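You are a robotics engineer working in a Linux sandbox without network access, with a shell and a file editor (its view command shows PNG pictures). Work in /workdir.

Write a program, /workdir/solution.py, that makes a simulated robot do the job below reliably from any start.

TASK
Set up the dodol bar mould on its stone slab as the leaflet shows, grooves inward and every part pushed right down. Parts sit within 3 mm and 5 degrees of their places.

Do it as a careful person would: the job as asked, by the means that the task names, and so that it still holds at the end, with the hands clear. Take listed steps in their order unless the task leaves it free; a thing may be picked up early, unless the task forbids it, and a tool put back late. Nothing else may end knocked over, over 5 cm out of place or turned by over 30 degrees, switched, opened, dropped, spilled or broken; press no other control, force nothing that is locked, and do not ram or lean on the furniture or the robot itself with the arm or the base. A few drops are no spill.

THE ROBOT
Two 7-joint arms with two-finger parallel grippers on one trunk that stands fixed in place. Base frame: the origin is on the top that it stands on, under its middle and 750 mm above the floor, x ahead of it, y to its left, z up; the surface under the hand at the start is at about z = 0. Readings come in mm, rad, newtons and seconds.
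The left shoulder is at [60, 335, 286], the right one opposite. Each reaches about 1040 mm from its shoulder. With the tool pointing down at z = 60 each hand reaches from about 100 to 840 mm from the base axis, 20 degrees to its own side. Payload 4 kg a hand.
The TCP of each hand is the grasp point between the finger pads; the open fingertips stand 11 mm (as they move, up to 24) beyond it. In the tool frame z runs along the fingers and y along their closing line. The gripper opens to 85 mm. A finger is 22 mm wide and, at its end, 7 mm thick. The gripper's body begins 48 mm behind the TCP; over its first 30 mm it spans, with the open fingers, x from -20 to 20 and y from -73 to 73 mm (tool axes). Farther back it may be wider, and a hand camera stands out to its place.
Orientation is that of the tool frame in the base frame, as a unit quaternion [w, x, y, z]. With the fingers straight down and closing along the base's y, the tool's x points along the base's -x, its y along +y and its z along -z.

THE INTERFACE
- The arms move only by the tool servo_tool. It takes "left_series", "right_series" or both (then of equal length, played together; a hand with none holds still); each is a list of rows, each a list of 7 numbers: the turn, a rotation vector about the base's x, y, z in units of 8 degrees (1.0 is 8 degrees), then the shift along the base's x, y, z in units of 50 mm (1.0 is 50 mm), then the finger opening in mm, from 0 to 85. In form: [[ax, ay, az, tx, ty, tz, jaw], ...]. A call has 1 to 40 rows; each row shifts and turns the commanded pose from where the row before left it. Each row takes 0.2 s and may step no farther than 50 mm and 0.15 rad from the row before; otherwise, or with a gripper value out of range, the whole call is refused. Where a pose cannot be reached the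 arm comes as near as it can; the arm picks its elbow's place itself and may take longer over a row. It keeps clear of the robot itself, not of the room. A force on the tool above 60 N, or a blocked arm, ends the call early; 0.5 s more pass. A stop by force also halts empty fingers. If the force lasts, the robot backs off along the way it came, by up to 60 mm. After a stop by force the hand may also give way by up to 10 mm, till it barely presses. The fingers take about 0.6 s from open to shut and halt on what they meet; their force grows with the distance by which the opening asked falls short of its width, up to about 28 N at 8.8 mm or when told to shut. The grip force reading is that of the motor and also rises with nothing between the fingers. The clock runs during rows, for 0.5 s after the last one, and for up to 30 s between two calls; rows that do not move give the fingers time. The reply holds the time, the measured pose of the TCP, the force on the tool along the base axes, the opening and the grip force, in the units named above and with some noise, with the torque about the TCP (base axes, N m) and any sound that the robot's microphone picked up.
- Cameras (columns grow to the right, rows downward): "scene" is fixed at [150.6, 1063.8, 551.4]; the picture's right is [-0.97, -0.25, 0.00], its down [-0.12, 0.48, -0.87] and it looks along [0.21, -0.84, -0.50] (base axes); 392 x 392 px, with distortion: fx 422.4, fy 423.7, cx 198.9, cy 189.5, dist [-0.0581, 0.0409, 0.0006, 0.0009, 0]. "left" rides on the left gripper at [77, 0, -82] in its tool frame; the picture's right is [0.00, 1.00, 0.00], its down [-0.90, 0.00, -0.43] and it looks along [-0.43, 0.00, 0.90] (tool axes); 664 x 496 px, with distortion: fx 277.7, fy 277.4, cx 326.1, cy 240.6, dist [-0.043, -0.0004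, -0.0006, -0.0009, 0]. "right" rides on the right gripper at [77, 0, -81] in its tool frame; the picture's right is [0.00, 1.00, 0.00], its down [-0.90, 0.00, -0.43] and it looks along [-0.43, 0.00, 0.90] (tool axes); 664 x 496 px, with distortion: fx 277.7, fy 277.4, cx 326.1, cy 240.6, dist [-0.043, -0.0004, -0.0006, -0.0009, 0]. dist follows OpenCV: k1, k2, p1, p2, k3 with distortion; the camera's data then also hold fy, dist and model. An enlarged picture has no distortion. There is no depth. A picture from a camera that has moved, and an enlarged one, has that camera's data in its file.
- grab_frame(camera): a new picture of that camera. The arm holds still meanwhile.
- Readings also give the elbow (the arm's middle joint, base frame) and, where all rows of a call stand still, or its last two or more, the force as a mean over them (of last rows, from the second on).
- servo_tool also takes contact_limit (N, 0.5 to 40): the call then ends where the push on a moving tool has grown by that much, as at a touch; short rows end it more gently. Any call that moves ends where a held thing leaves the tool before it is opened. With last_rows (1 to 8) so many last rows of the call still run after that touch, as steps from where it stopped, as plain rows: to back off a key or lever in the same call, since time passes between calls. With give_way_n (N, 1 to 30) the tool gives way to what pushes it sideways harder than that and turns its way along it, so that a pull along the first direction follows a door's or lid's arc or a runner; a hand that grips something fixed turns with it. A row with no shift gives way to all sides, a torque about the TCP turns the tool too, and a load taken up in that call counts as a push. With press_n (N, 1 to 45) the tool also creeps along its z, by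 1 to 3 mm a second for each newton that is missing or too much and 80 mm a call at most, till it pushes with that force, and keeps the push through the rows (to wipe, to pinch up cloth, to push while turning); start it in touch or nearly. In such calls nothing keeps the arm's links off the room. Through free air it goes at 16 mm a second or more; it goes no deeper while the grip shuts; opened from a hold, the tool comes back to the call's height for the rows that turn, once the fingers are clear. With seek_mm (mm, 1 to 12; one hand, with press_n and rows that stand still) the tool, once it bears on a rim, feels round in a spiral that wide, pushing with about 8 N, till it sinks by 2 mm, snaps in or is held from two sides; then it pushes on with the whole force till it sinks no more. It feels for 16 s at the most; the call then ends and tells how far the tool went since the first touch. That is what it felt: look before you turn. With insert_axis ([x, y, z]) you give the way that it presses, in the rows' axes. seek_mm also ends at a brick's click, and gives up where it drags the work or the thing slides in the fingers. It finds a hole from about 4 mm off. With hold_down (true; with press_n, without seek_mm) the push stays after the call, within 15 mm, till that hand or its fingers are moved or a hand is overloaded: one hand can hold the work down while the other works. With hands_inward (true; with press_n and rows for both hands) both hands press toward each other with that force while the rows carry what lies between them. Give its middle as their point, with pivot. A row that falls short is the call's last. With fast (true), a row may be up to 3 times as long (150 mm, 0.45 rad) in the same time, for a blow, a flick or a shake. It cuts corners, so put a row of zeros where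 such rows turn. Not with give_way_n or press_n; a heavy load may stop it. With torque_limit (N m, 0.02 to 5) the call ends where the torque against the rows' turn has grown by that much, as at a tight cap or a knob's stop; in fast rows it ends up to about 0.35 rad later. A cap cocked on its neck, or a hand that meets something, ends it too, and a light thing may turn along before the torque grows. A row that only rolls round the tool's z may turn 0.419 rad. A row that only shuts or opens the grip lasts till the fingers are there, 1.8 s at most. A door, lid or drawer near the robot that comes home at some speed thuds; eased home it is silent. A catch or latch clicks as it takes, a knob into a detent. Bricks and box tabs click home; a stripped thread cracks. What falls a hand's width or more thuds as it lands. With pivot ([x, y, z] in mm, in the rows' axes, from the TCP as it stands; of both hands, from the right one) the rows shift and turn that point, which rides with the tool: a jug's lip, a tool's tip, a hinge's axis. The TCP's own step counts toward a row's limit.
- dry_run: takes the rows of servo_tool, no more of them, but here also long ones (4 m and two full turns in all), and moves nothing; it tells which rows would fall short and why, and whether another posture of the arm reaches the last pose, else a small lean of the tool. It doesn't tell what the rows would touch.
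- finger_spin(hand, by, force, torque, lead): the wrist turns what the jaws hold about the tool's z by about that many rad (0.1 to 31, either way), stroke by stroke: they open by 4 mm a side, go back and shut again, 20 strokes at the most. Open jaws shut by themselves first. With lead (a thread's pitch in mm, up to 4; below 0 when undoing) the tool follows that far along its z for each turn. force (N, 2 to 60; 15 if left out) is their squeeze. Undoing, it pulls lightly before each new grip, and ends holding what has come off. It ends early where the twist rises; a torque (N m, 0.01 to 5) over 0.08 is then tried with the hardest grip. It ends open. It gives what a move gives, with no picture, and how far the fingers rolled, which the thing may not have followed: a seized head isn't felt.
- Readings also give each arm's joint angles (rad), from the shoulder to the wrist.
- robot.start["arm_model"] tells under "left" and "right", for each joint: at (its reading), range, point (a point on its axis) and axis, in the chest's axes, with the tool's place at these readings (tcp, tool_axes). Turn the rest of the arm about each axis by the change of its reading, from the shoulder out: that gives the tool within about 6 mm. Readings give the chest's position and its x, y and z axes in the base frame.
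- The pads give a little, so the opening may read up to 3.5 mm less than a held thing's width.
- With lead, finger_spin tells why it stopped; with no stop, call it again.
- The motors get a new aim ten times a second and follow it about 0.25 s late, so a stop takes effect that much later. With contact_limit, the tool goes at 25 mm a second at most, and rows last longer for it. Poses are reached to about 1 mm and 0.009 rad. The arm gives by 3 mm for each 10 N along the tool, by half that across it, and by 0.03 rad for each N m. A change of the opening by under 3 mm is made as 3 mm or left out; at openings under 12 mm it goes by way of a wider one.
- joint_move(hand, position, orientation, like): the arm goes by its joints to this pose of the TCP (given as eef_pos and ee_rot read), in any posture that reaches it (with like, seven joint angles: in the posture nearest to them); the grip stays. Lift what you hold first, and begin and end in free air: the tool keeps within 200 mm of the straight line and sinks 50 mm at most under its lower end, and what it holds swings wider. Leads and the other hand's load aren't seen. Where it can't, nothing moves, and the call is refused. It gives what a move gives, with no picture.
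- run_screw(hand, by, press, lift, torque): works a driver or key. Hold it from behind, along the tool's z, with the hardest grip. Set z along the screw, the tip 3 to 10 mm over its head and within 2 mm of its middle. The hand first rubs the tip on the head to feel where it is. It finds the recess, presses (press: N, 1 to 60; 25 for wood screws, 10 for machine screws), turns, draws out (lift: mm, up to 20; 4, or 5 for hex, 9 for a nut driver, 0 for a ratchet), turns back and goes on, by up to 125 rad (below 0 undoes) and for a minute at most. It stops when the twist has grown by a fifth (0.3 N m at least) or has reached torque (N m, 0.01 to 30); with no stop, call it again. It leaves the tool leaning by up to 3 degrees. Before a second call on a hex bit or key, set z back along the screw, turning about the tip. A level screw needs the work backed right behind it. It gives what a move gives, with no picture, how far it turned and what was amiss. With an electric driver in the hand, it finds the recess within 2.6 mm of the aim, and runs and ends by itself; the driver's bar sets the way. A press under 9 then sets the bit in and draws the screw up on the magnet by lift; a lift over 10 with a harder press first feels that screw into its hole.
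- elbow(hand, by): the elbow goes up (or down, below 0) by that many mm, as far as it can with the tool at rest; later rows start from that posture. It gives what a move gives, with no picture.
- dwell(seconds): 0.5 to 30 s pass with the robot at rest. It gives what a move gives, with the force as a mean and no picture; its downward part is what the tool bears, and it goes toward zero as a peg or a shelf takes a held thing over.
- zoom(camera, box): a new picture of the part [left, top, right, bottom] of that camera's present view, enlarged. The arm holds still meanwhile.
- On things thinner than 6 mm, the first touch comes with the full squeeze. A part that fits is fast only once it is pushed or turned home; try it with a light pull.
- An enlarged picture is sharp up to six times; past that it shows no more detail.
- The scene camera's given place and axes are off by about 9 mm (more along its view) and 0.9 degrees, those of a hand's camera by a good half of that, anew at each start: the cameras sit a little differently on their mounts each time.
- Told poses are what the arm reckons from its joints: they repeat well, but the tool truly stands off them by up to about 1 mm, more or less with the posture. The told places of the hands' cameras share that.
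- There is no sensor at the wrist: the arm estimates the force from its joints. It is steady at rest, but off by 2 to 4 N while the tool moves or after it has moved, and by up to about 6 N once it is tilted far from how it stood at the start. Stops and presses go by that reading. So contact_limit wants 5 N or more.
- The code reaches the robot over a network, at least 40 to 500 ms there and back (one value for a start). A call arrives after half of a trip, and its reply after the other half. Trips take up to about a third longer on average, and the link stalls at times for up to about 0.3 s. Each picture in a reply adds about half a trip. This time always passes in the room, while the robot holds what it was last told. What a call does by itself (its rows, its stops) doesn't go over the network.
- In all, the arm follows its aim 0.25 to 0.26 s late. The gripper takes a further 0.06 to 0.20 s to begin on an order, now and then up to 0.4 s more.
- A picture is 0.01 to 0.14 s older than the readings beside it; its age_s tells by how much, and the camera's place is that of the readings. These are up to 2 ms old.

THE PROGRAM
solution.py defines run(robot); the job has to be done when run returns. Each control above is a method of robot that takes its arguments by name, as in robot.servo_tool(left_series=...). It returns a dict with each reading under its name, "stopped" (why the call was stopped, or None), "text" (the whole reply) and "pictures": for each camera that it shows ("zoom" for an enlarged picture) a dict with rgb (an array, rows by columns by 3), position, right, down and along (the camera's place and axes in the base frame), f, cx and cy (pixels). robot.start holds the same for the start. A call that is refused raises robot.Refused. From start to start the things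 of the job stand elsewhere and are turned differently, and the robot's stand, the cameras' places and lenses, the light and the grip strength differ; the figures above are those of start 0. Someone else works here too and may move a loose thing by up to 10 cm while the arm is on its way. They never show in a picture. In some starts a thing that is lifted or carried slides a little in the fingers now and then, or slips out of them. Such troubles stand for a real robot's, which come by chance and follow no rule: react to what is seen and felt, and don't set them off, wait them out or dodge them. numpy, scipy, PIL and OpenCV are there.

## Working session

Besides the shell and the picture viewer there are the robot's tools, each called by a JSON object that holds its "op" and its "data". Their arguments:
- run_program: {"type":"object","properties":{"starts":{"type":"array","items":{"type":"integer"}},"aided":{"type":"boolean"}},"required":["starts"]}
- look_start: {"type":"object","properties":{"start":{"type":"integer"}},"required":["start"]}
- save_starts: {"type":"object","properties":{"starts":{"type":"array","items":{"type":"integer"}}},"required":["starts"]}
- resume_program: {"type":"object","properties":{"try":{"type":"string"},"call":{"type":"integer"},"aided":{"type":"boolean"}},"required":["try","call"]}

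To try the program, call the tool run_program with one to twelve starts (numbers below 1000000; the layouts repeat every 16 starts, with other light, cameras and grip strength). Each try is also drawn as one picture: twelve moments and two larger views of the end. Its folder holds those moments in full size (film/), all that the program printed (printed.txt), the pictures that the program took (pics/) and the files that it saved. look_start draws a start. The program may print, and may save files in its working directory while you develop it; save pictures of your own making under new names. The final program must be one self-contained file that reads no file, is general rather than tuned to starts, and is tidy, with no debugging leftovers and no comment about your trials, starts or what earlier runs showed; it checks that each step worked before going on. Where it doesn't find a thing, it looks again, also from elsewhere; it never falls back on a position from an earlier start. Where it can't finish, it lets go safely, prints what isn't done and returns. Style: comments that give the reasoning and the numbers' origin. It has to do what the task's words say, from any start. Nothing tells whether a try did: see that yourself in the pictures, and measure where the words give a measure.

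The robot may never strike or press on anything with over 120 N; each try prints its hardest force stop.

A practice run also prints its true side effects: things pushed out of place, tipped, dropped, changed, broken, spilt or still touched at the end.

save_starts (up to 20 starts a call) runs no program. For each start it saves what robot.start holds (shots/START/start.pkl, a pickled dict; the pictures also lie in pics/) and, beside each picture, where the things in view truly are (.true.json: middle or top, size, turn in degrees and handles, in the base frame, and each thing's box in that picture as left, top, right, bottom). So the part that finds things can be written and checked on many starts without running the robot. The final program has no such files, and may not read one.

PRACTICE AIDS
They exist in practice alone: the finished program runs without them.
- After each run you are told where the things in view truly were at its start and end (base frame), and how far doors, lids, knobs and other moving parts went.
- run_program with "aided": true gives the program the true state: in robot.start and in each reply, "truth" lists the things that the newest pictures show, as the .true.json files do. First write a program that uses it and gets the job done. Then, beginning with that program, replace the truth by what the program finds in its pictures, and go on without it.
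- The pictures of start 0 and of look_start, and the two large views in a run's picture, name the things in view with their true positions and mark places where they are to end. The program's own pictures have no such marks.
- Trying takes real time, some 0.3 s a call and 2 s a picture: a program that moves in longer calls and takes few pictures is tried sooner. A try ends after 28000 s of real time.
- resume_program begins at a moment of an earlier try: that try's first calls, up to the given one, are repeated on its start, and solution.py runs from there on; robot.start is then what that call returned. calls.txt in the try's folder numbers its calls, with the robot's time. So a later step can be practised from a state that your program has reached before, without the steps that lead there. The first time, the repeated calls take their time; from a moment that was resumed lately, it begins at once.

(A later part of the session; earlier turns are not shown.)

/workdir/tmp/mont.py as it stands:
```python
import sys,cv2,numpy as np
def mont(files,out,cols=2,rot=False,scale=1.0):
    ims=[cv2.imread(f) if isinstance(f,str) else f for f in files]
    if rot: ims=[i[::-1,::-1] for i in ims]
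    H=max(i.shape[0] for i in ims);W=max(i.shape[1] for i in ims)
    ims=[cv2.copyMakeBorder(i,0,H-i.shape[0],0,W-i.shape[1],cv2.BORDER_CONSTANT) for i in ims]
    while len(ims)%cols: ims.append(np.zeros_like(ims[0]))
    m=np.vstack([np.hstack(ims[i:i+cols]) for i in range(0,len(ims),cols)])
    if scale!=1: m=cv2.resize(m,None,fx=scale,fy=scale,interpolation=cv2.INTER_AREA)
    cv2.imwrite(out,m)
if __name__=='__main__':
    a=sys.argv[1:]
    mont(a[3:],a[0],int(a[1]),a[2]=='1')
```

```bash
cd /workdir; cat src/50_search.py; ls runs | tail -12; cat tmp/brief.sh
```

```text
# ---------------------------------------------------------------------------
# Finding: a thing is where its outline covers its own colour in all pictures.
# ---------------------------------------------------------------------------
def ramp(values, zero, one):
    return np.clip((values - zero) / (one - zero), 0, 1)


def tints(rgb):
    """Redness, yellowness and brightness, as logarithms, so that shade and colour cast only add to them."""
    r, g, b = np.moveaxis(np.log(rgb + 8), -1, 0)
    return np.stack([r - g - 0.37 * (g - b), g - b, g])  # 0.37: the slope along which the table's grain varies


def table_tints(view, span):
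    """The table's tints between two values of y, which stand for the picture's colour cast; None if too little shows."""
    spots = np.stack(np.meshgrid(np.arange(60, 500, 10), np.arange(*span, 10), 0), -1).reshape(-1, 3)
    pixels = view.project(spots)[0]
    red, yellow, bright = tints(view.sample(view.smooth, pixels[None])[0])
    wooden = view.inside(pixels) & (red > 0.02) & (yellow > 0.16) & (bright > 4.2)
    return np.median([red[wooden], yellow[wooden], bright[wooden]], 1) if wooden.sum() > 120 else None


def colour_maps(view):
    """How well each pixel fits each material, from -100 to 100. The bounds lie midway between the materials."""
    red, yellow, bright = tints(view.smooth) - view.table[:, None, None].astype(np.float32)
    not_blue = ramp(yellow, -0.5, -0.42)
    grey = ramp(red, -0.03, -0.07) * ramp(red, -0.26, -0.2) * ramp(yellow, -0.04, -0.12) * not_blue
    pale = bright + 2 * (yellow + 0.28)  # the boards are a warm white, the stone a cool grey
    wood = ramp(red, 0.03, 0.07)
    maps = {
        "wood": wood,
        "teal": ramp(red, -0.17, -0.25) * not_blue,
        "black": grey * ramp(bright, 0.1, -0.25),
        "stone": grey * ramp(pale, 0.35, 0.2) * ramp(bright, -0.55, -0.35),
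        "white": grey * ramp(pale, 0.1, 0.3),
        "other": np.maximum(wood, ramp(yellow, -0.1, -0.18)),
        "wall": ramp(red, -0.025, -0.05) * ramp(yellow, -0.14, -0.08),
    }
    return {name: (200 * share - 100).astype(np.int8) for name, share in maps.items()}


def cover(view, boxes):
    """The pixels that the boxes cover."""
    mask = np.zeros(view.size[::-1], np.uint8)
    corners, along = boxes.corners(), np.linspace(0, 1, 7)[:, None]
    ends = np.array([(i, i | bit) for i in range(8) for bit in (1, 2, 4) if not i & bit])
    frames = corners[:, ends[:, 0], None] * (1 - along) + corners[:, ends[:, 1], None] * along
    for pixels, depth in zip(*view.project(frames.reshape(-1, 84, 3))):
        if (depth > 15).sum() > 2:
            cv2.fillConvexPoly(mask, cv2.convexHull(pixels[depth > 15].round().astype(np.int32)), 1)
    return mask > 0


class Search:
    """A hunt for one kind of thing among the pixels that no known thing accounts for."""

    def __init__(self, kind, views, known):
        self.kind, self.views, self.maps = kind, views, []
        self.colour, self.points, self.patches = SHAPES[kind].colour, SHAPES[kind].spots, SHAPES[kind].patches
        # A known thing may hide the one sought, and its own colour proves nothing. Slab, boards and
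        # leaflet lie behind the parts, but their flanks and print are as dark as a clip's grip.
        hiding = Boxes.join(t.solid().grown(2) for t in known if t.kind in PARTS)
        alike = Boxes.join(t.solid().grown(2) for t in known if t.shape.colour == self.colour or kind in STANDING)
        if self.colour == "black":
            alike += Boxes.join(DARK[t.kind].moved(t.world()) for t in known if t.kind in DARK)
        slab = Boxes.join(t.solid() for t in known if t.kind == "slab")
        for view in views:
            view.colours = view.colours or colour_maps(view)
            votes, robot = view.colours[self.colour], cover(view, view.blockers)
            unknown = cover(view, alike) | (cover(view, hiding) | robot) & (votes < 0)
            if self.colour not in ("wood", "teal"):  # the robot itself is black, grey and white
                unknown |= robot
            if self.colour == "black":
                votes = np.where(cover(view, slab), np.minimum(votes, -view.colours["stone"]), votes)
            self.maps.append(np.pad(votes * ~unknown, 1))

    def votes(self, i, points):
        pixels = self.views[i].project(points)[0] + 1.5
        rows, columns = self.maps[i].shape  # the maps have a border of zeros
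        return self.maps[i][pixels[:, 1].clip(0, rows - 1).astype(int), pixels[:, 0].clip(0, columns - 1).astype(int)]

    def seeds(self, spots):
        """The spots that show the colour in most pictures that see them."""
        votes = np.array([self.votes(i, spots) for i in range(len(self.views))], np.float32)
        seen = (votes != 0).sum(0)
        return spots[(seen >= min(3, len(self.views))) & (votes.sum(0) > 40 * seen)]

    def score(self, poses):
        """For each pose, the area (mm^2) of its own colour that it covers in all pictures, less that of any other."""
        places, turned = poses[:, :3, 3], poses[:, :3, :3].transpose(0, 2, 1)
        points, patches, total = places[:, None] + self.points @ turned, self.patches @ turned, np.zeros(len(poses))
        for i, view in enumerate(self.views):
            near = np.nonzero(view.inside(view.project(places)[0], -150))[0]
            shown = (patches[near] @ unit(view.camera()[:3, 3] - places[near])[..., None])[..., 0]
            votes = self.votes(i, points[near].reshape(-1, 3)).reshape(shown.shape)
            total[near] += (np.maximum(shown, 0) * votes).sum(1)
        return total / 100

    def scatter(self, seeds, count):
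        """Random poses about the seeds; parts mostly stand or lie on a long face."""
        angles = DICE.uniform(-180, 180, (count, 3))
        poses = np.tile(np.eye(4), (count, 1, 1))
        poses[:, :3, 3] = seeds[DICE.integers(len(seeds), size=count)]
        if self.kind in STANDING:
            poses[:, 2, 3], angles[:, 1:] = 0, 0
        else:
            resting = np.arange(count) % 5 > 0
            angles[resting, 1:] = angles[resting, 1:].round(-1) % 20 * [0, 9]
        poses[:, :3, :3] = Rotation.from_euler("ZYX", angles, degrees=True).as_matrix()
        return poses @ STANDING.get(self.kind, np.eye(4))

    def shaken(self, poses, size):
        """Each pose shifted by about size mm, and turned so that its edges move as far."""
        count, half = len(poses), SHAPES[self.kind].half
        size = size * DICE.uniform(0.2, 1.3, (count, 1))
        steps, turns = DICE.normal(size=(2, count, 3)) * size * (DICE.random((2, count, 3)) < 0.6)
        poses = poses.copy()
        if self.kind in STANDING:
            poses[:, :2, 3] += steps[:, :2]
            poses[:, :3, :3] = Rotation.from_rotvec(turns * Z / half[0]).as_matrix() @ poses[:, :3, :3]
        else:
            levers = np.array([max(half[1:]), half[0], half[0]])
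            poses[:, :3, :3] = poses[:, :3, :3] @ Rotation.from_rotvec(turns / levers).as_matrix()
            poses[:, :3, 3] += steps
            poses[:, 2, 3] = np.maximum(poses[:, 2, 3], np.abs(poses[:, 2, :3]) @ np.abs(self.points).max(0) - 2)
        return poses

    def best(self, seeds, barred=Boxes()):
        """Breed poses outside the barred boxes: the best of each round are shaken, ever more gently, to give the next."""
        poses = self.scatter(seeds, 900)
        scores = self.score(poses)
        for size in np.geomspace(0.17, 0.015, 14) * np.abs(self.points).max() + 1:
            keep = np.argsort(-scores)[:16]
            young = self.shaken(np.repeat(poses[keep], 10, 0), size)
            young = young[~barred.hold(young[:, :3, 3])]
            poses, scores = np.r_[poses[keep], young], np.r_[scores[keep], self.score(young)]
        return poses[scores.argmax()]


def lookalikes(kind, T):
    """The poses that the coloured outline can hardly tell from T, though the edges can."""
    if kind in STANDING:
        return [T]
    level = turn(Z, heading(T[:3, 0]))
    if kind == "clip":  # only its grip is black; the strip may lie on any side of that, or the grip under the strip
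        return [*(shift(*carry(T, 8 * Z)) @ level @ turn(X, angle) @ shift(z=-8) for angle in (0, 90, -90, 180)),
                T @ shift(z=-3) @ turn(X, 180) @ shift(z=3)]
    level = shift(*T[:3, 3]) @ level @ turn(X, 90 * (abs(T[2, 1]) > abs(T[2, 2])))
    return [T, level] + ([T @ turn(Z, 180), level @ turn(Z, 180)] if kind == "rail" else [])


def nearest_views(views, place, count):
    """The views that show a place, the nearest first."""
    seeing = [v for v in views if v.inside(v.project(place[None])[0], -40)[0]
              and not v.blockers.hides(place[None], v.camera()[:3, 3])[0]]
    return sorted(seeing, key=lambda v: length(v.camera()[:3, 3] - place))[:count]


def at_rest(part, solids):
    """Whether a part is borne up: however it tips, its middle can't sink by 4 mm without meeting something."""
    T, sunk = part.world(), min(solids.gap(part.solid(), 1), 0) - 0.3
    arms = np.maximum(part.shape.half[[1, 0, 0]], part.shape.half[[2, 2, 1]])
    tips = [np.zeros(3), *(s * mm * np.eye(3)[k] / arms[k] for k in range(3) for s in (-1, 1) for mm in (3, 5, 8))]
    return all(solids.gap(part.shape.solid.moved(raised(T @ pose(axes=rodrigues(tip)), -4)), 1) < sunk for tip in tips)


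def settle(guess, views, known, doubt, rounds=10):
    """Fit a thing from ever new starts about a guess and about the best fit so far. Returns (support, thing)."""
    kind, solids = guess.kind, Boxes.join(t.solid() for t in known) + TABLE
    floors = Boxes.join(t.solid() for t in known if t.kind in ("tray", "slab")) + TABLE
    reaches = (20, 10, 4, 1.5) if kind in STANDING else (6, 3, 1.5)

    def attempt(T, throw):
        for _ in range(10 * (kind in PARTS)):  # its shadow makes a dark part seem lower than it can be
            if floors.gap(guess.shape.solid.moved(T), 1) < -1:
                T = raised(T, 1.5)
        thing = Thing(kind, thrown(T, doubt) if throw else T)
        fit(views, [thing], {thing: doubt}, reaches, known, {thing: T})
        share, count = support(views, thing, known)
        if kind in PARTS and share > 0.4:  # it can't be sunk into anything, and is hardly afloat
            sunk = solids.gap(thing.solid()) < -4 or solids.hold(thing.local[None, :3, 3])[0]
            share *= 0 if sunk else 1 if at_rest(thing, solids) else 0.85
        return share * min(1, count / 100), thing

    best = 0, guess
    for n in range(rounds):
        starts = lookalikes(kind, (best[1] if n % 2 else guess).local)
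        best = max(best, *(attempt(T, n > 1) for T in starts), key=lambda r: r[0])
        if best[0] > 0.93 - 0.01 * n or kind in PARTS and n > 2 and best[0] < 0.5:
            break
    if kind == "rail":
        best = max(best, attempt(best[1].local @ turn(Z, 180), False), key=lambda r: r[0])
    return best


def find(kind, views, known, spots):
    """Find one more thing of a kind about the spots. Returns None if the pictures show none."""
    search = Search(kind, views, known)
    seeds = search.seeds(spots)
    seeds = seeds[~Boxes.join(t.solid().grown(3) for t in known if kind in PARTS).hold(seeds)]
    doubt = {"clip": (4, 4, 5, 8, 6, 12), "leaflet": (20, 5, 3, 0.5, 0.5, 2), "slab": (5, 5, 1, 0.2, 0.2, 2),
             "tray": (5, 5, 1, 0.2, 0.2, 2)}.get(kind, (7, 3, 3, 6, 2, 2))
    best, barred = (0.68, None), Boxes()
    for n in range(16 if kind == "clip" else 6):  # shadows are as black as a clip's grip, so there are more to rule out
        if len(seeds) < 2 or best[0] > max(0.76, 0.88 - 0.02 * n):
            break
        if barred.hold(seeds).all() or best[1] and n % 2:  # a fair fit may get better at a second try
            barred = Boxes()
        guess = Thing(kind, search.best(seeds[~barred.hold(seeds)], barred))
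        seeing = views if kind in STANDING else nearest_views(views, guess.local[:3, 3], 8)
        best = max(best, settle(guess, seeing, known, doubt), key=lambda r: r[0])
        if DEBUG: print('   guess',kind,desc(guess.local),best[0],best[1] and desc(best[1].local))  # dev
        if kind in PARTS:
            barred += Boxes(guess.local[:3, 3], (45, 45, 100))
    return best[1]


019_start47
019_start58
020_start48
020_start49
020_start50
020_start51
020_start52
020_start53
020_start54
020_start55
020_start59
020_start62
# brief.sh runs/015*  : unusual lines of the logs
for d in "$@"; do echo "== $d"; python - "$d" <<'EOP'
import sys,re
for l in open(sys.argv[1]+'/log.txt'):
    w=l[l.index(']')+1:].split() if l.startswith('[') and ']' in l else []
    if not w: continue
    k=w[0]; out=False
    nums=[float(x) for x in re.findall(r'-?\d+\.?\d*',l[l.index(']')+1:].replace('float32',''))]
    if k in('drag','push','pushed','ground','drop','refused','stopped:','sought','FAILED','handover','posture','slow','no'): out=True
    if k=='calibrated' and nums[0]<.93: out=True
    if k=='found' and nums[-2]<.84: out=True
    if k=='seated' and (nums[0]<.9 or max(map(abs,nums[1:4]))>1.2): out=True
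    if k=='held' and (nums[0]<.8 or max(map(abs,nums[1:]))>2): out=True
    if k=='placed' and (nums[0]<.7 or sum(x*x for x in nums[1:4])>1.7**2): out=True
    if k=='slab' and nums[0]<.7: out=True
    if k=='sees' and nums[1]>40 and nums[0]<(.75 if w[1]=='True' else .55): out=True
    if k=='pressed' and (nums[0]>1.5 or abs(nums[1])>15 or abs(nums[2])>15): out=True
    if out: print(l.rstrip()[:170])
EOP
done
```

```bash
cd /workdir; cat src/40_vision.py src/01_dev.py
```

```text
# ---------------------------------------------------------------------------
# Measuring: the models' edges are laid onto the edges in the pictures.
# ---------------------------------------------------------------------------
class Node:
    """A pose that a fit may adjust, given relative to its parent."""

    def __init__(self, local, parent=None):
        self.local, self.parent = local, parent

    def world(self):
        return self.local if self.parent is None else self.parent.world() @ self.local

    def lineage(self):
        return [(self, self.world())] + ([] if self.parent is None else self.parent.lineage())

    def hang_on(self, parent):
        """Ride on another parent (or on none) from now on, without moving."""
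        self.local = self.world() if parent is None else inverse(parent.world()) @ self.world()
        self.parent = parent


class Thing(Node):
    def __init__(self, kind, local, parent=None):
        super().__init__(local, parent)
        self.kind, self.shape = kind, SHAPES[kind]
        self.slot = None  # its place in the mould, once it is there

    def solid(self):
        return self.shape.solid.moved(self.world())


class View:
    """A picture. station is the tool's pose when it was taken, mount the camera's pose on the tool."""

    def __init__(self, picture, station, mount, blockers):
        self.lens = np.array([[picture["f"], 0, picture["cx"]], [0, picture.get("fy", picture["f"]), picture["cy"]], Z])
        self.focal, self.size = picture["f"], np.array(picture["rgb"].shape[1::-1])
        straight = cv2.initUndistortRectifyMap(self.lens, np.array(picture.get("dist", np.zeros(5)), float), None,
                                               self.lens, self.size.tolist(), cv2.CV_32FC1)
        self.smooth = cv2.remap(cv2.GaussianBlur(picture["rgb"][..., :3].astype(np.float32), (0, 0), 0.7), *straight,
                                cv2.INTER_LINEAR, borderMode=cv2.BORDER_REPLICATE)
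        self.station, self.mount, self.blockers = station, mount, blockers
        self.table = self.colours = None  # the table's tints in it, and the colour maps once they are needed

    def camera(self):
        return self.station.world() @ self.mount.local

    def project(self, points):
        """Pixels and depths of base-frame points; those behind the lens fall outside the picture."""
        M = self.lens @ inverse(self.camera())[:3]
        if points.size == 0:
            return points[..., :2], points[..., 2]
        pixels = cv2.perspectiveTransform(points.reshape(1, -1, 3).astype(float), M).reshape(*points.shape[:-1], 2)
        depth = points @ M[2, :3] + M[2, 3]
        pixels[depth <= 15] = -1e4
        return pixels, depth

    def inside(self, pixels, margin=0):
        within = np.abs(pixels - (self.size - 1) / 2) <= (self.size - 1) / 2 - margin
        return within[..., 0] & within[..., 1]

    def sample(self, image, pixels):
        return cv2.remap(image, pixels.astype(np.float32), None, cv2.INTER_LINEAR, borderMode=cv2.BORDER_REPLICATE)


# Wood on the wooden table differs in tint rather than in brightness, so tint counts more.
CONTRASTS = np.array([[0.33, 0.33, 0.33], [1.5, -1.5, 0], [0, 1.5, -1.5]])


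class Match:
    """The visible edge points of a thing in a view, each with the picture's edge nearest to it."""

    def __init__(self, view, thing, others, reach):
        self.view, self.thing = view, thing
        self.choose_points(others)
        if len(self.points):
            self.search(reach)

    def choose_points(self, others):
        view, shape, T = self.view, self.thing.shape, self.thing.world()
        eye = view.camera()[:3, 3]
        sight = carry(inverse(T), eye) - shape.points
        scale = view.focal / length(sight)  # pixels per mm
        sight = unit(sight)
        across = cross(shape.tangents, sight)
        facing = np.einsum("nkj,nj->nk", shape.normals, sight)
        spaced = shape.ranks < shape.SPACING * scale * length(across) / 5  # one in 5 pixels
        i = np.nonzero(spaced & ((facing > 0).any(1) | (shape.sides != 0)))[0]
        across, facing, scale, middle = unit(across[i]), facing[i], scale[i], unit(shape.normals[i].sum(1))
        # A rounded edge shows as its outline, or with both faces in sight as a crease on its middle.
        crease = (facing > 0).all(1)
        outward = across * np.where(shape.sides[i] != 0, shape.sides[i], np.sign((across * middle).sum(1)))[:, None]
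        local = shape.points[i] + shape.radii[i, None] * np.where(crease[:, None], middle, outward)
        points = carry(T, local)
        pixels, _ = view.project(points)
        k = np.nonzero(view.inside(pixels, 5))[0]
        k = k[~(shape.core.moved(T) + others + view.blockers).hides(points[k], eye)]
        way = unit(view.project(points[k] + 0.1 * shape.tangents[i[k]] @ T[:3, :3].T)[0] - pixels[k])
        self.points, self.pixels, self.scale, self.crease = local[k], pixels[k], scale[k], crease[k]
        self.way, self.normal = way, way[:, ::-1] * [-1, 1]
        # Doubt, in pixels: of the picture, of the model, of a crease's place on its
        # rounding, and of two edges that a narrow face brings close together.
        narrow = np.maximum(facing[k], 0) * shape.widths[i[k]] * self.scale[:, None]
        self.doubt = np.sqrt(0.3 ** 2 + self.scale ** 2 * (0.08 ** 2 + (0.5 * self.crease * shape.radii[i[k]]) ** 2)
                             + ((narrow * np.exp(-(narrow / 4) ** 2)) ** 2).sum(1))

    def search(self, reach):
        """Find the edge within reach (mm) across each point, to a fraction of a pixel."""
        self.reach = np.clip(reach * self.scale, 2.0, 30.0)
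        most = int(self.reach.max()) + 3
        steps = np.arange(-most, most + 1.0)
        line = self.pixels[:, None] + steps[:, None] * self.normal[:, None]
        profile = sum(self.view.sample(self.view.smooth, line + s * self.way[:, None]) for s in (-1.5, 0, 1.5)) / 3
        slope = (profile[:, 2:] - profile[:, :-2]) / 2
        strength = np.sqrt(cv2.transform(cv2.transform(slope, CONTRASTS) ** 2, np.ones((1, 3))))
        before, here, after = strength[:, :-2], strength[:, 1:-1], strength[:, 2:]
        steps = steps[2:-2]
        merit = np.sqrt(here) * np.exp(-(steps / self.reach[:, None]) ** 2)
        merit[(here < before) | (here <= after) | (np.abs(steps) > self.reach[:, None] + 0.5)] = 0
        at = np.arange(len(merit)), merit.argmax(1)
        bend = np.minimum(before[at] - 2 * here[at] + after[at], -1e-6)
        self.offset = steps[at[1]] + np.clip(0.5 * (before[at] - after[at]) / bend, -0.5, 0.5)
        # Grain and noise reach about 2.5 grey levels a pixel; a clear edge has 8 or more.
        self.trust = np.clip((here[at] - 2.5) / 5.5, 0, 1) * (merit[at] > 0)
        self.found = self.pixels + self.offset[:, None] * self.normal
        # Steel on a white board shows no edge where the picture is washed out.
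        self.glare = self.thing.shape.steel.hold(self.points) & (profile[:, most - 1:most + 2].min((1, 2)) > 244)


def fit(views, things, free, reaches, around=(), begun=None):
    """Adjust the free nodes till the things' edges lie on the pictures' edges.

    free maps each node to its doubt: three mm and three degrees about its pose in begun, or its present one.
    reaches (mm) narrow the edge search round by round; the things in around only hide others.
    Returns the covariance of each free node.
    """
    slot = {node: slice(6 * i, 6 * i + 6) for i, node in enumerate(free)}
    begun = begun or {node: node.local for node in free}
    stiffness = np.concatenate([np.r_[d[:3], np.radians(d[3:])] for d in free.values()]) ** -2.0
    for reach in reaches:
        matches = match_all(views, things, around, reach)
        for width in (0.6, 0.35, 0.25):
            H = np.diag(stiffness)
            b = -stiffness * np.concatenate([to_vector(inverse(begun[n]) @ n.local) for n in free])
            for m in matches:
                camera = m.view.camera()
                points = carry(m.thing.world(), m.points)
                pixels, depth = m.view.project(points)
                miss = ((pixels - m.found) * m.normal).sum(1)
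                ray = carry(inverse(camera), points)[:, :2] / depth[:, None]
                pull = np.c_[m.normal, -(m.normal * ray).sum(1)] @ camera[:3, :3].T * (m.view.focal / depth)[:, None]
                J = np.zeros((len(miss), len(b)))
                for sign, line in ((1, m.thing.lineage()), (-1, m.view.station.lineage() + [(m.view.mount, camera)])):
                    for node, T in line:
                        if node in slot:
                            g = sign * pull @ T[:3, :3]
                            J[:, slot[node]] += np.c_[g, cross(carry(inverse(T), points), g)]
                # Neighbouring points err together, so about eight of them count as one.
                cut = np.maximum(width * m.reach, 2 * m.doubt)
                weight = m.trust / m.doubt ** 2 / 8 / (1 + (miss / cut) ** 2) ** 2
                H += J.T @ (weight[:, None] * J)
                b -= J.T @ (weight * miss)
            step = np.linalg.solve(H, b)
            for node in free:
                node.local = node.local @ from_vector(step[slot[node]])
    covariance = np.linalg.inv(H)
    return {node: covariance[s, s] for node, s in slot.items()}


def match_all(views, things, around, reach):
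    cores = {t: t.shape.core.moved(t.world()) for t in (*things, *around)}
    matches = []
    for thing in things:
        others = Boxes.join(c for t, c in cores.items() if t is not thing)
        matches += [Match(view, thing, others, reach) for view in views]
    return [m for m in matches if len(m.points)]


def support(views, thing, around=(), slack=0.4):
    """The share of a thing's visible edge points that lie on an edge (within slack mm), and their number."""
    hits = []
    for m in match_all(views, [thing], around, 2 * slack):
        hit = np.minimum(2 * m.trust, 1) * (np.abs(m.offset) < 0.6 + slack * m.scale + m.doubt)
        hits += hit[~m.glare].tolist()
    return sum(hits) / max(len(hits), 1), len(hits)


def thrown(T, doubt):
    """A random pose within the doubt about T."""
    return T @ from_vector(0.8 * DICE.normal(size=6) * np.r_[doubt[:3], np.radians(doubt[3:])])


def best_fit(views, thing, free, reaches, around=(), tries=8, enough=0.93):
    """A fit can catch on a neighbouring edge, so it starts anew from elsewhere within the doubt till it is good."""
    begun, best = {node: node.local for node in free}, (-1, None)
    for attempt in range(tries):
        for node, doubt in free.items():
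            node.local = thrown(begun[node], doubt) if attempt else begun[node]
        fit(views, [thing], free, reaches, around, begun)
        share = support(views, thing, around)[0]
        if share > best[0]:
            best = share, {node: node.local for node in free}
        if share >= enough:
            break
    for node in free:
        node.local = best[1][node]
    return best[0]


import os, pickle, time, traceback  # dev
SHOTS = []  # dev
DEBUG = globals().get("DEBUG")  # dev
T0 = time.time()  # dev
LOG = None if 'mont' in globals() else open('log.txt', 'w')  # dev
def note(*a):  # dev
    np.set_printoptions(precision=2, suppress=True, linewidth=200)  # dev
    print(f"[{time.time() - T0:5.0f} p{len(SHOTS)}]", *(round(float(x), 2) if isinstance(x, (float, np.floating)) else x for x in a), flush=True, file=LOG)  # dev
def show(T):  # dev
    return f"[{T[0,3]:.1f} {T[1,3]:.1f} {T[2,3]:.1f}] y{heading(T[:3,0]):.1f} p{np.degrees(np.arcsin(np.clip(T[2,0],-1,1))):.1f} r{np.degrees(np.arctan2(T[2,1],T[2,2])):.1f}"  # dev
def six(T):  # dev
    return to_vector(T) * [1, 1, 1, 57.3, 57.3, 57.3]  # dev
def draw(view, things, around, name):  # dev
    im = np.clip(view.smooth, 0, 255).astype(np.uint8)[:, :, ::-1].copy()  # dev
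    for m in match_all([view], things, around, 1):  # dev
        for p, o, t, sc in zip(m.pixels, m.offset, m.trust, m.scale):  # dev
            cv2.circle(im, tuple(np.round(p * 8).astype(int).tolist()), 7, (0, 255, 0) if t > .3 and abs(o) < .6 + .2 * sc else (0, 0, 255), -1, cv2.LINE_AA, 3)  # dev
    cv2.imwrite(f"v{view.number:03d}_{name}.jpg", im)  # dev
def dump(name, views, things):  # dev
    b = lambda B: (B.centres, B.halves, B.axes)  # dev
    pickle.dump(dict(views=[dict(jpg=cv2.imencode(".png", np.clip(v.smooth + .5, 0, 255).astype(np.uint8))[1], lens=v.lens, station=v.station.world(), mount=v.mount.local, blockers=b(v.blockers), table=v.table, arm=v.arm.name, number=v.number) for v in views], things=[(t.kind, t.world()) for t in things]), open(f"d{len(SHOTS):03d}_{name}.pkl", "wb"))  # dev
```

```bash
cd /workdir; grep -v "likely\|sees False\|   post\|slow\|posture\|   held\|   miss\|no view" runs/020_start52/log.txt | cut -c1-170 | head -70
```

```text
[    1 p0] drop mode 2
[   57 p18] calibrated left 0.99 [0.33 3.82 2.44] [380.6 -0.2 27.0] y-85.4 p0.1 r-0.0
[   57 p18] calibrated right 0.99 [-1.23  3.71  9.39] [381.0 1.5 26.6] y-85.3 p0.0 r0.1
[   68 p18] furniture [('slab', '[380.9 0.6 26.9] y-85.4 p-0.0 r0.1'), ('leaflet', '[545.0 -39.4 6.5] y-89.7 p-0.0 r-29.9'), ('tray', '[345.3 -310.8 7.9] y-179.9 p-0.1 r0
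 [ 745.04 1200.    750.  ]]
[   86 p18] found rail [202.3 380.4 30.2] y105.1 p0.1 r-179.4 (0.9381328820117882, 840)
[   89 p18] found rail [328.1 312.9 30.5] y92.2 p0.2 r-0.3 (0.9443326576478227, 823)
[   90 p18] found divider [235.5 -311.6 35.0] y90.3 p-0.5 r-0.2 (0.9464882943143813, 299)
[   92 p18] found divider [290.8 -311.6 35.2] y-89.9 p0.2 r0.4 (0.9867549668874173, 302)
[   93 p18] found divider [345.6 -311.6 35.0] y-90.4 p0.0 r0.2 (0.9689655172413794, 290)
[   95 p18] found end board [305.5 -190.1 29.9] y-16.0 p-0.0 r-0.7 (0.9751861042183623, 403)
[   97 p18] found end board [510.5 -269.7 21.8] y-88.4 p-0.1 r0.5 (0.9199939757298043, 311)
[   98 p18] found clip [480.9 295.2 25.6] y-162.4 p7.1 r-3.2 (0.9209422851191428, 399)
[  103 p18] found clip [385.2 312.7 28.1] y-94.2 p0.4 r-0.2 (0.897382873184804, 426)
[  106 p18] drop part belief [53.7 44.9  0. ]
[  106 p18] pick rail [381.7 357.8 30.0] y92.2 p0.0 r-0.4 left cost -0.01 grasp [0.0 -0.0 17.8] y-0.0 p-0.0 r180.0 36
[  112 p19]    sees True rail 0.15 99 [383.6 357.8 30.0] y92.2 p0.0 r0.2
[  112 p19] FAILED the rail isn't where it was
[  160 p35] furniture [('slab', '[380.9 0.8 26.9] y-85.4 p-0.0 r0.1'), ('leaflet', '[544.9 -39.1 6.4] y-89.7 p-0.1 r-29.9'), ('tray', '[345.3 -310.6 8.0] y0.1 p0.1 r-0.1'
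 [ 745.04 1200.    750.  ]]
[  171 p35] found rail [328.0 312.9 30.5] y92.2 p0.2 r-0.4 (0.9433391513348353, 820)
[  173 p35] pick rail [327.9 312.8 30.1] y92.3 p0.0 r-0.3 left cost -0.01 grasp [0.0 -0.0 17.8] y-0.0 p-0.0 r180.0 36
[  179 p36]    sees True rail 1.0 99 [328.5 311.8 30.1] y92.1 p-0.2 r-0.1
[  181 p37]    sees True rail 1.0 99 [328.6 311.5 30.2] y92.0 p-0.3 r-0.3
[  183 p37]    gripped 20.0 [ 0.1 -1.2  0.3]
[  184 p37] set rail left [435.7 5.3 47.9] y94.7 p0.0 r-0.1 tool [435.7 5.3 65.7] y94.7 p0.0 r179.9
[  203 p39]    slab 0.97 [380.5 1.5 26.9] y-85.3 p-0.0 r0.1
[  208 p41] drop misalign rail [0.59 2.91 0.  ]
[  209 p41]    entered -2.35 [-2.3  0.4  3.1] [-0.81  0.88 22.65 -0.01  0.09  0.05]
[  213 p41]    stopped: left servo_tool stopped in row 1 (left hand): it sank and bears again, or is held from two sides; the commanded pose is now the measured one
[  213 p41]    sought -24.8 [-0.3 -0.6 -0.7] [-1.22  2.22  0.2  -1.08 -0.11  0.05] t: 300.3
left_eef_pos: [435.5, 4.5, 67.1]
left_ee_rot: [0.002, 0.676, 0.737, 0.002]
left_contact_force: [-0.3, -0.6, -0.7]
left_mean force: [-2.62, 0.56, 4.11]
left_wrist_torque: [-0.18, 0.0, 0.16]
left_gripper_width: 20.0
left_finger_force: 42.3
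left_joint angles: [0.738, 0.719, 0.04, 1.653, -0.033
[  214 p41]    down 0.2 [-1.6  1.9  5.4] [-1.22  2.22  0.2  -1.08 -0.11  0.05]
[  215 p41]    pressed 0.11 [-4.6  4.3 19. ] [-1.39  2.03  0.12 -0.75  0.04  0.05]
[  218 p43]    seated 1.0 [-1.74 -1.    0.84 -0.63  0.03  0.01]
[  223 p43] pick rail [202.1 380.3 30.4] y105.2 p0.0 r-179.6 left cost 4.45 grasp [31.9 -0.0 -20.1] y-180.0 p-30.0 r0.0 36
[  230 p44]    sees True rail 0.99 99 [201.6 380.1 30.4] y105.0 p0.0 r180.0
[  231 p45]    sees True rail 0.97 99 [202.1 380.1 30.4] y104.9 p-0.0 r-179.9
[  233 p45]    gripped 20.0 [0.9 0.6 0.8]
[  234 p45] set rail left [325.6 -3.0 47.8] y-85.3 p-0.0 r0.1 tool [323.0 28.7 68.0] y-85.4 p30.0 r-179.9
[  244 p47]    slab 0.88 [380.4 1.2 26.9] y-85.4 p-0.0 r0.1
[  247 p49] drop misalign rail [1.75 0.11 0.  ]
[  248 p49]    stopped: left servo_tool stopped in row 3 (left hand): the force on the tool changed by as much as was asked; the commanded pose now lies on the row's line
[  248 p49]    entered -0.57 [-0.5  0.6 -0.4] [ 1.64 -0.21 24.43  0.14 -0.03  0.06]
[  251 p49]    stopped: left servo_tool stopped in row 1 (left hand): it sank and bears again, or is held from two sides; the commanded pose is now the measured one
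[  251 p49]    sought -24.18 [ 0.1  0.4 -1. ] [ 3.75 -0.23  0.82 -0.33 -0.01 -0.07] t: 369.3
left_eef_pos: [322.8, 27.2, 70.5]
left_ee_rot: [0.179, 0.709, -0.655, 0.19]
left_contact_force: [0.1, 0.4, -1.0]
left_mean force: [-0.1, -0.32, 3.28]
left_wrist_torque: [-0.09, -0.11, -0.03]
left_gripper_width: 20.0
left_finger_force: 42.7
left_joint angles: [0.497, 0.553, -0.037, 2.361, -1
[  252 p49]    down 0.82 [-0.5  1.9  8.1] [ 3.75 -0.23  0.82 -0.33 -0.01 -0.07]
[  253 p49]    pressed 0.87 [-1.5  4.2 19.4] [ 3.89 -0.24  0.87 -0.25 -0.42 -0.12]
[  257 p51]    seated 0.99 [ 1.93 -0.17  1.16 -0.53  0.02 -0.2 ]
[  258 p51] pick end board [305.4 -190.0 29.7] y-15.9 p-0.0 r-0.3 right cost -0.19 grasp [-0.0 0.0 20.0] y180.0 p-0.0 r180.0 28
[  265 p52]    sees True end board 0.98 99 [306.1 -189.6 29.7] y-16.3 p0.0 r-0.1
[  267 p53]    sees True end board 1.0 99 [306.2 -189.4 29.7] y-16.3 p0.1 r0.0
[  268 p53]    gripped 12.0 [-1.4 -0.3 -0.6]
[  270 p53] set end board right [374.3 81.2 47.9] y4.8 p0.1 r0.0 tool [374.3 81.2 67.9] y-175.2 p-0.1 r180.0
[  277 p55]    slab 0.95 [380.5 1.3 26.9] y-85.3 p-0.0 r0.1
```

```bash
cd /workdir; bash tmp/brief.sh runs/020_start54 | grep -v "slow\|posture\|no view" | cut -c1-170 | head -40; ls runs/020_start54 | grep -v "^v" | head -30
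```

```text
== runs/020_start54
[    1 p0] drop mode 0
[  113 p20] drop rail [367.2 -31.4 131.0] y-130.5 p0.2 r0.3
[  114 p20] FAILED test drop
[  242 p53] drop end board [440.4 -515.0 131.7] y-122.9 p0.1 r-0.1
[  243 p53] FAILED test drop
[  310 p70] drop end board [463.1 -273.7 125.9] y64.4 p-0.0 r0.2
[  311 p70] FAILED test drop
[  421 p98] handover [367.1 -17.7 185.0] y-10.7 p-10.9 r-136.1 [30.2 0.0 22.0] y180.0 p15.0 r180.0
[  452 p106]    held 0.58 [ 0.29 -0.14  0.32  0.03  1.    0.12]
[  452 p106]    held 0.99 [ 0.44  0.    1.41  0.25  3.58 -0.04]
[  455 p108]    held 0.97 [-0.4  -0.03  0.64  0.17  3.6   0.14]
[  458 p110]    held 0.98 [-0.24 -0.    1.6  -0.01  2.71  0.28]
[  463 p110]    stopped: left servo_tool stopped in row 1 (left hand): it sank and bears again, or is held from two sides; the commanded pose is now the measured one
[  463 p110]    sought -15.66 [-1.3 -0.8  3.7] [-0.58 -0.8  26.34 -0.33  9.17 -0.24] t: 747.1
[  464 p110]    stopped: left servo_tool stopped in row 4 (left hand): the force on the tool changed by as much as was asked; the commanded pose now lies on the row's lin
[  465 p110]    pressed 24.63 [-6.7  5.4 19. ] [-1.82 -0.93 24.63 -0.54  9.92 -0.46]
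[  469 p112]    held 0.23 [-0.86  0.77  1.26 -0.26  1.97 -0.28]
[  469 p112]    held 0.9 [ 0.55 -0.04 10.03 -0.08 17.81  0.04]
[  472 p114]    held 0.23 [-0.4   0.36  0.64  0.01  1.75  0.1 ]
[  472 p114]    held 0.91 [ 1.05  0.08  6.09 -0.13 12.37 -0.03]
[  475 p116]    held 0.86 [0.15 0.14 1.53 0.39 2.41 0.36]
[  480 p116]    stopped: left servo_tool stopped in row 7 (left hand): the force on the tool changed by as much as was asked; the commanded pose now lies on the row's lin
[  481 p116]    pressed 29.03 [-5.1  3.2 19.1] [-0.87  0.32 29.02 -0.83 20.76 -0.23]
[  485 p118]    held 0.48 [ 0.6  -0.15  4.76 -0.19  4.59 -0.04]
[  485 p118]    held 0.88 [ 0.58 -0.33  5.11 -0.35  7.5  -0.25]
[  492 p122]    stopped: left servo_tool stopped in row 4 (left hand): the force on the tool changed by as much as was asked; the commanded pose now lies on the row's lin
[  493 p122]    stopped: left servo_tool stopped in row 6 (left hand): the force on the tool changed by as much as was asked; the commanded pose now lies on the row's lin
[  495 p122]    pressed 30.38 [-3.5 -1.5 18.5] [-0.11  0.81 30.38 -1.08 20.86 -0.35]
[  495 p122] FAILED the end board doesn't go in
[  495 p122] FAILED servo_tool was refused: 90.8 is not a number from 0 to 85
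[  495 p122] FAILED servo_tool was refused: 90.8 is not a number from 0 to 85
[  495 p122] FAILED servo_tool was refused: 90.8 is not a number from 0 to 85
[  495 p122] FAILED servo_tool was refused: 90.8 is not a number from 0 to 85
[  495 p122] FAILED servo_tool was refused: 90.8 is not a number from 0 to 85
[  495 p122] FAILED servo_tool was refused: 90.8 is not a number from 0 to 85
[  495 p122] FAILED servo_tool was refused: 90.8 is not a number from 0 to 85
[  495 p122] FAILED servo_tool was refused: 90.8 is not a number from 0 to 85
[  495 p122] FAILED servo_tool was refused: 90.8 is not a number from 0 to 85
[  496 p122] FAILED servo_tool was refused: 90.8 is not a number from 0 to 85
calls.txt
d018_stock.pkl
d035_stock.pkl
d068_stock.pkl
d096_stock.pkl
film
film.png
log.txt
pics
printed.txt
solution.py
```

```bash
cd /workdir; grep "^\[" runs/020_start54/log.txt | awk -F'[][ ]+' '$2>=311 && $2<=470' | grep -v "sees False\|slow\|posture\|no view" | cut -c1-170
```

```text
[  311 p70] FAILED test drop
[  356 p85] placed rail 0.88 [-0.03 -0.8   0.23 -0.2   0.    0.06]
[  356 p85] placed rail 0.94 [-0.01  0.35  0.32 -0.62  0.04 -0.02]
[  359 p85] furniture [('slab', '[357.7 -240.3 25.9] y7.0 p-0.0 r-0.1'), ('leaflet', '[537.5 -226.2 4.6] y-89.1 p0.1 r-30.0'), ('tray', '[336.2 146.6 7.1] y-168.4 p0.0 r0
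[  359 p85] likely divider 0.93 [237.0 -516.0 33.6] y86.2 p-0.4 r0.2
[  359 p85] likely divider 0.97 [292.3 -519.7 33.2] y-93.8 p-0.1 r0.0
[  359 p85] likely divider 0.98 [347.5 -523.5 33.3] y-93.9 p-0.3 r0.4
[  359 p85] likely clip 0.92 [493.0 192.1 20.3] y-61.7 p-3.2 r-0.0
[  360 p85] likely clip 0.85 [390.3 157.9 25.5] y-78.5 p0.2 r0.1
[  360 p85] likely end board 0.96 [412.6 -511.2 23.5] y-73.5 p-0.0 r90.2
[  411 p96] pick end board [412.6 -511.1 23.4] y-73.5 p-0.1 r89.9 right cost 1.28 grasp [-11.1 18.2 0.0] y-180.0 p-0.0 r-90.0 58
[  416 p97]    sees True end board 0.86 99 [412.9 -512.2 23.4] y-73.4 p-0.1 r89.8
[  418 p98]    sees True end board 1.0 99 [413.0 -511.8 23.5] y-73.3 p0.5 r89.9
[  420 p98]    gripped 42.0 [-1.7 -2.4 -0.3]
[  421 p98] handover [367.1 -17.7 185.0] y-10.7 p-10.9 r-136.1 [30.2 0.0 22.0] y180.0 p15.0 r180.0
[  429 p100]    held 0.88 [ 0.31  1.46 -0.26  0.38  0.   -0.1 ]
[  432 p102]    held 0.88 [-0.08  0.16 -0.04 -0.06  0.02 -0.17]
[  434 p102]    gripped 12.0 [-3.1 -1.   1.4]
[  438 p102] set end board left [439.1 -230.8 46.8] y96.9 p-0.1 r0.0 tool [435.5 -200.8 68.8] y-83.1 p15.1 r180.0
[  441 p102]    post [-221.55  -59.36  202.6 ]
[  449 p104]    slab 0.93 [357.7 -240.1 25.9] y6.9 p-0.0 r-0.1
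[  449 p104]    held 0.97 [-0.2   0.18  0.16 -0.24 -0.57 -0.22]
[  452 p106]    held 0.58 [ 0.29 -0.14  0.32  0.03  1.    0.12]
[  452 p106]    held 0.99 [ 0.44  0.    1.41  0.25  3.58 -0.04]
[  452 p106]    miss [-3.07  0.39 56.51 -3.36  0.03 48.89] aim-told [ 0.02  1.01 -4.71] fit [ 0.3  -0.69 -0.2 ]
[  455 p108]    held 0.97 [-0.4  -0.03  0.64  0.17  3.6   0.14]
[  455 p108]    miss [-3.22  0.14 56.55 -3.53  0.21 48.77] aim-told [-0.29  1.12 -4.87] fit [ 0.23 -0.74 -0.02]
[  458 p110]    held 0.98 [-0.24 -0.    1.6  -0.01  2.71  0.28]
[  458 p110]    miss [-3.02 -0.33 56.33 -3.24 -0.15 49.77] aim-told [-0.49  1.41 -3.98] fit [ 0.23 -0.63 -0.49]
[  460 p110]    entered -0.23 [-3.6  2.   9. ] [-0.63 -0.5  41.77 -0.01  0.84  0.12]
[  463 p110]    stopped: left servo_tool stopped in row 1 (left hand): it sank and bears again, or is held from two sides; the commanded pose is now the measured one
[  463 p110]    sought -15.66 [-1.3 -0.8  3.7] [-0.58 -0.8  26.34 -0.33  9.17 -0.24] t: 747.1
[  464 p110]    stopped: left servo_tool stopped in row 4 (left hand): the force on the tool changed by as much as was asked; the commanded pose now lies on the row's lin
[  464 p110]    down 25.13 [-2.3  1.2  3.9] [-1.41 -0.38 25.13 -0.06  9.73 -0.33]
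[  465 p110]    pressed 24.63 [-6.7  5.4 19. ] [-1.82 -0.93 24.63 -0.54  9.92 -0.46]
[  469 p112]    held 0.23 [-0.86  0.77  1.26 -0.26  1.97 -0.28]
[  469 p112]    held 0.9 [ 0.55 -0.04 10.03 -0.08 17.81  0.04]
[  469 p112]    miss [-0.65  0.25 58.27 -4.99  0.25 29.29] aim-told [ 0.51 -1.78 12.52] fit [ 0.34 -0.46 -0.94]
```

```bash
cd /workdir; grep "^\[" runs/020_start52/log.txt | awk -F'[][ ]+' '$2>=277' | grep -v "likely\|sees \|   post\|slow\|posture\|   held\|   miss\|no view\|gripped\|stopped\|furniture\|   down" | cut -c1-130 | head -60
```

```text
[  277 p55]    slab 0.95 [380.5 1.3 26.9] y-85.3 p-0.0 r0.1
[  287 p61]    entered -5.25 [-0.5 -0.1 -1.6] [-0.16 -0.52 36.75 -0.18  0.05 -0.18]
[  290 p61]    pressed 0.95 [-3.7 -5.5 20.8] [ 0.48 -0.52  0.95 -0.18  0.05 -0.18]
[  293 p63]    seated 0.99 [ 1.45 -0.07  0.83  0.26 -0.01 -0.06]
[  295 p63] pick end board [510.0 -269.8 21.3] y-88.6 p0.0 r-0.7 right cost -0.0 grasp [-0.0 0.0 20.0] y180.0 p-0.0 r180.0 28
[  303 p65] drop slab belief [-21.61 -12.57   0.  ]
[  303 p65] set end board right [365.7 -92.9 47.9] y4.8 p0.1 r0.0 tool [365.7 -92.9 67.8] y-175.2 p-0.1 r180.0
[  310 p67]    slab 0.03 [360.2 -10.6 26.9] y-85.3 p-0.0 r0.1
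[  310 p67] FAILED the slab isn't where it was
[  377 p83] FAILED the slab is nowhere to be seen
[  433 p99] FAILED the slab is nowhere to be seen
[  488 p115] FAILED the slab is nowhere to be seen
[  544 p131] FAILED the slab is nowhere to be seen
[  602 p147] FAILED the slab is nowhere to be seen
[  660 p163] FAILED the slab is nowhere to be seen
[  718 p179] FAILED the slab is nowhere to be seen
[  770 p195] FAILED the slab is nowhere to be seen
[  820 p211] FAILED the slab is nowhere to be seen
[  869 p227] FAILED the slab is nowhere to be seen
[  922 p243] FAILED the slab is nowhere to be seen
[  980 p259] FAILED the slab is nowhere to be seen
[ 1030 p275] FAILED the slab is nowhere to be seen
[ 1077 p291] FAILED the slab is nowhere to be seen
[ 1130 p307] FAILED the slab is nowhere to be seen
```

```bash
cd /workdir; ls runs/020_start54/v10[3-6]* ; python tmp/mont.py tmp/m.jpg 2 0 runs/020_start54/v103* runs/020_start54/v104* runs/020_start54/v105* runs/020_start54/v106*; cat tmp/t22.py; cat tmp/dev.py
```

```text
runs/020_start54/v103_high.jpg
runs/020_start54/v104_high.jpg
runs/020_start54/v105_low.jpg
runs/020_start54/v106_low.jpg
exec(open('/workdir/tmp/dev.py').read())
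V,T=undump(sys.argv[1]); kind=sys.argv[2]; y=T[0].local[1,3]
T=[t for t in T if not(t.kind==kind and length(t.local[:2,3]-T[0].local[:2,3])>140)]
spots=DICE.uniform((0,y-570,0),(700,y+650,90),(150000,3))
for i in range(int(sys.argv[3])):
    t0=time.time(); t=find(kind,V,T,spots); print(t and desc(t.local), t and support(nearest_views(V,t.local[:3,3],8),t,T),'%.1f'%(time.time()-t0))
if len(sys.argv)>4:
    p=np.array(eval(sys.argv[4])); S=Search(kind,V,T); ims=[]
    for v in nearest_views(V,p,6):
        c=v.project(p[None].astype(float))[0][0].astype(int); i=V.index(v)
        cut=lambda im:cv2.resize(cv2.getRectSubPix(im,(200,150),tuple(map(float,c))),None,fx=1.5,fy=1.5)
        ims.append(np.hstack([cut(v.rgb[:,:,::-1].copy()),cut(cv2.cvtColor((S.maps[i]+128).astype(np.uint8) if 0 else (S.maps[i].astype(int)+128).astype(np.uint8),cv2.COLOR_GRAY2BGR))]))
    cv2.imwrite('/workdir/tmp/m.jpg',np.vstack([np.hstack(ims[i:i+2]) for i in range(0,len(ims)-1,2)]))
import sys,pickle,time,glob,os
DEBUG=os.environ.get("DEBUG")
sys.path.insert(0,'/workdir/tmp')
from mont import mont
for f in sorted(glob.glob('/workdir/src/*.py')): exec(compile(open(f).read(),f,'exec'))
np.set_printoptions(precision=2,suppress=True,linewidth=170)
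def qpose(r,h):
    q=r[h+'_ee_rot']; return pose(r[h+'_eef_pos'],Rotation.from_quat([*q[1:],q[0]]).as_matrix())
def cpose(p): return pose(p['position'],Rotation.from_matrix(np.c_[p['right'],p['down'],p['along']]).as_matrix())
NOM=pose((76.85,0,-81.4),np.c_[[0,1,0],[-np.cos(np.radians(25.5)),0,-np.sin(np.radians(25.5))],[-np.sin(np.radians(25.5)),0,np.cos(np.radians(25.5))]])
def mkview(pic,r,h,mounts,station=None):
    st=station or Node(cpose(pic)@inverse(NOM)); o='left' if h=='right' else 'right'
    bl=(finger_boxes(r[h+'_gripper_width'])+PALM).grown(3).moved(st.local)+(finger_boxes(r[o+'_gripper_width'])+PALM+WRIST+CAMERAS).grown(3).moved(qpose(r,o))
    bl+=Boxes.spanning((12,108,282,378,0,330),(12,108,-378,-282,0,330),(-30,85,-55,55,0,600))
    v=View(pic,st,mounts[h],bl); v.hand=h; v.rgb=np.clip(v.smooth,0,255).astype(np.uint8); v.reading=r; return v
def load(s):
    D=pickle.load(open(f'/workdir/data/s{s}.pkl','rb')); mounts={h:Node(NOM.copy()) for h in('left','right')}
    return D,mounts,[mkview(l['picture'],l['reading'],l['hand'],mounts) for l in D['log']]
def overlay(v,things,around=(),k=1,boxes=None,reach=1):
    im=cv2.resize(v.rgb[:,:,::-1],None,fx=k,fy=k,interpolation=cv2.INTER_CUBIC)
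    P=lambda p:tuple(np.round(((p+.5)*k-.5)*8).astype(int).tolist())
    for m in match_all([v],things,around,reach):
        for p,o,t,d,sc in zip(m.pixels,m.offset,m.trust,m.doubt,m.scale):
            cv2.circle(im,P(p),8,(0,255,0) if t>.3 and abs(o)<.6+.2*sc else (0,0,255),-1,cv2.LINE_AA,3)
    if boxes is not None:
        for c in boxes.corners():
            for i in range(8):
                for b in (1,2,4):
                    if not i&b:
                        p,_=v.project(np.linspace(c[i],c[i|b],8))
                        for a,bb in zip(p,p[1:]):
                            if v.inside(a,-50) and v.inside(bb,-50): cv2.line(im,P(a),P(bb),(255,255,0),1,cv2.LINE_AA,3)
    return im
def desc(T):
    return f"[{T[0,3]:.1f} {T[1,3]:.1f} {T[2,3]:.1f}] yaw {heading(T[:3,0]):.1f} pitch {np.degrees(np.arcsin(T[2,0])):.1f} roll {np.degrees(np.arctan2(T[2,1],T[2,2])):.1f}"
KIND={'grooved side rail':'rail','end board':'end board','mould divider':'divider','tie clip':'clip','stone mould slab':'slab','bar mould parts board':'tray','bar mould leaflet':'leaflet'}
def edge_offsets(V,thing,around=(),reach=2,minn=8):
    sh=thing.shape; T=thing.world(); from scipy.spatial import cKDTree
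    key=np.round(np.c_[sh.tangents,sh.normals.reshape(-1,6),sh.points-(sh.points*sh.tangents).sum(1)[:,None]*sh.tangents],1)
    gid=np.r_[0,np.cumsum(np.abs(np.diff(key,axis=0)).max(1)>.05)]
    tree=cKDTree(sh.points); rows={}
    for m in match_all(V,[thing],around,reach):
        P=carry(T,m.points); g=np.stack([((m.view.project(P+.01*T[:3,k])[0]-m.pixels)*m.normal).sum(1)/.01 for k in range(3)],1)
        for j,gg,o,t,d,c in zip(gid[tree.query(m.points)[1]],g,m.offset,m.trust,m.doubt,m.crease):
            if t>.5: rows.setdefault(j,[]).append([*gg/d,o/d,c])
    for j,r in sorted(rows.items()):
        r=np.array(r)
        if len(r)<minn: continue
        w=np.ones(len(r))
        for _ in range(6):
            A=r[:,:3]; H=A.T@(w[:,None]*A)+np.eye(3)*2; x=np.linalg.solve(H,A.T@(w*r[:,3])); w=1/(1+(r[:,3]-A@x)**2)
        p=sh.points[gid==j]
        print('  ',p[0],p[-1],len(r),'off',x,'sd',np.sqrt(np.diag(np.linalg.inv(H))*4).round(1),'crease %.1f'%r[:,4].mean())
def loadgt(s):
    D,M,V=load(s); G=pickle.load(open(f'/workdir/data/gt{s}.pkl','rb'))
    for h in M: M[h].local=G['M'][h]
    for v,st in zip(V,G['st']): v.station.local=st
    return D,M,V,[Thing(k,l) for k,l in G['T']],G['leaf']
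def ortho(V,T,hx,hy,k=2,grid=20):
    xs=np.arange(-hx,hx,1/k); ys=np.arange(hy,-hy,-1/k); gx,gy=np.meshgrid(xs,ys); P=carry(T,np.stack([gx,gy,0*gx],-1)); out=[]
    for v in V:
        px,_=v.project(P); im=v.sample(v.rgb.astype(np.float32),px); im[~v.inside(px)|(px[...,1]>290)&(np.abs(px[...,0]-326)>70)|(px[...,1]>420)]=np.nan; out.append(im)
    import warnings
    with warnings.catch_warnings():
        warnings.simplefilter('ignore'); im=np.nan_to_num(np.nanmedian(out,0)).astype(np.uint8)[:,:,::-1].copy()
    if grid:
        for x in range(-int(hx//grid)*grid,int(hx),grid): cv2.line(im,(int((x+hx)*k),0),(int((x+hx)*k),8 if x%100 else 25),(0,0,255),1)
        for y in range(-int(hy//grid)*grid,int(hy),grid): cv2.line(im,(0,int((hy-y)*k)),(8 if y%100 else 25,int((hy-y)*k)),(0,0,255),1)
    return im
def colourise(V,sy=0):
    last={}
    for v in V:
        t=table_tints(v,(sy-500,sy+500)); last[v.hand]=t if t is not None else last[v.hand]; v.table=last[v.hand]; v.colours=colour_maps(v)
def symdiff(kind,A,B):
    S={'rail':[np.eye(4),turn(Y,180)],'clip':[np.eye(4),turn(Z,180)],'leaflet':[np.eye(4)],'slab':[np.eye(4),turn(Z,180)],'tray':[np.eye(4),turn(Z,180)]}.get(kind,[np.eye(4),turn(X,180),turn(Y,180),turn(Z,180)])
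    return min((apart(A@s,B) for s in S),key=lambda d:d[0]+d[1])

def undump(f):
    D=pickle.load(open(f,'rb')); V=[]; mounts={}
    for d in D['views']:
        v=View.__new__(View); v.rgb=cv2.imdecode(d['jpg'],1); v.smooth=v.rgb.astype(np.float32); v.lens=d['lens']; v.focal=v.lens[0,0]; v.size=np.array(v.rgb.shape[1::-1])
        v.station=Node(d['station']); v.mount=mounts.setdefault(d['arm'],Node(d['mount'])); v.blockers=Boxes(*d['blockers']); v.table=d['table']; v.colours=None; v.hand=v.arm=d['arm']; v.number=d['number']; V.append(v)
    return V,[Thing(k,T) for k,T in D['things']]
```

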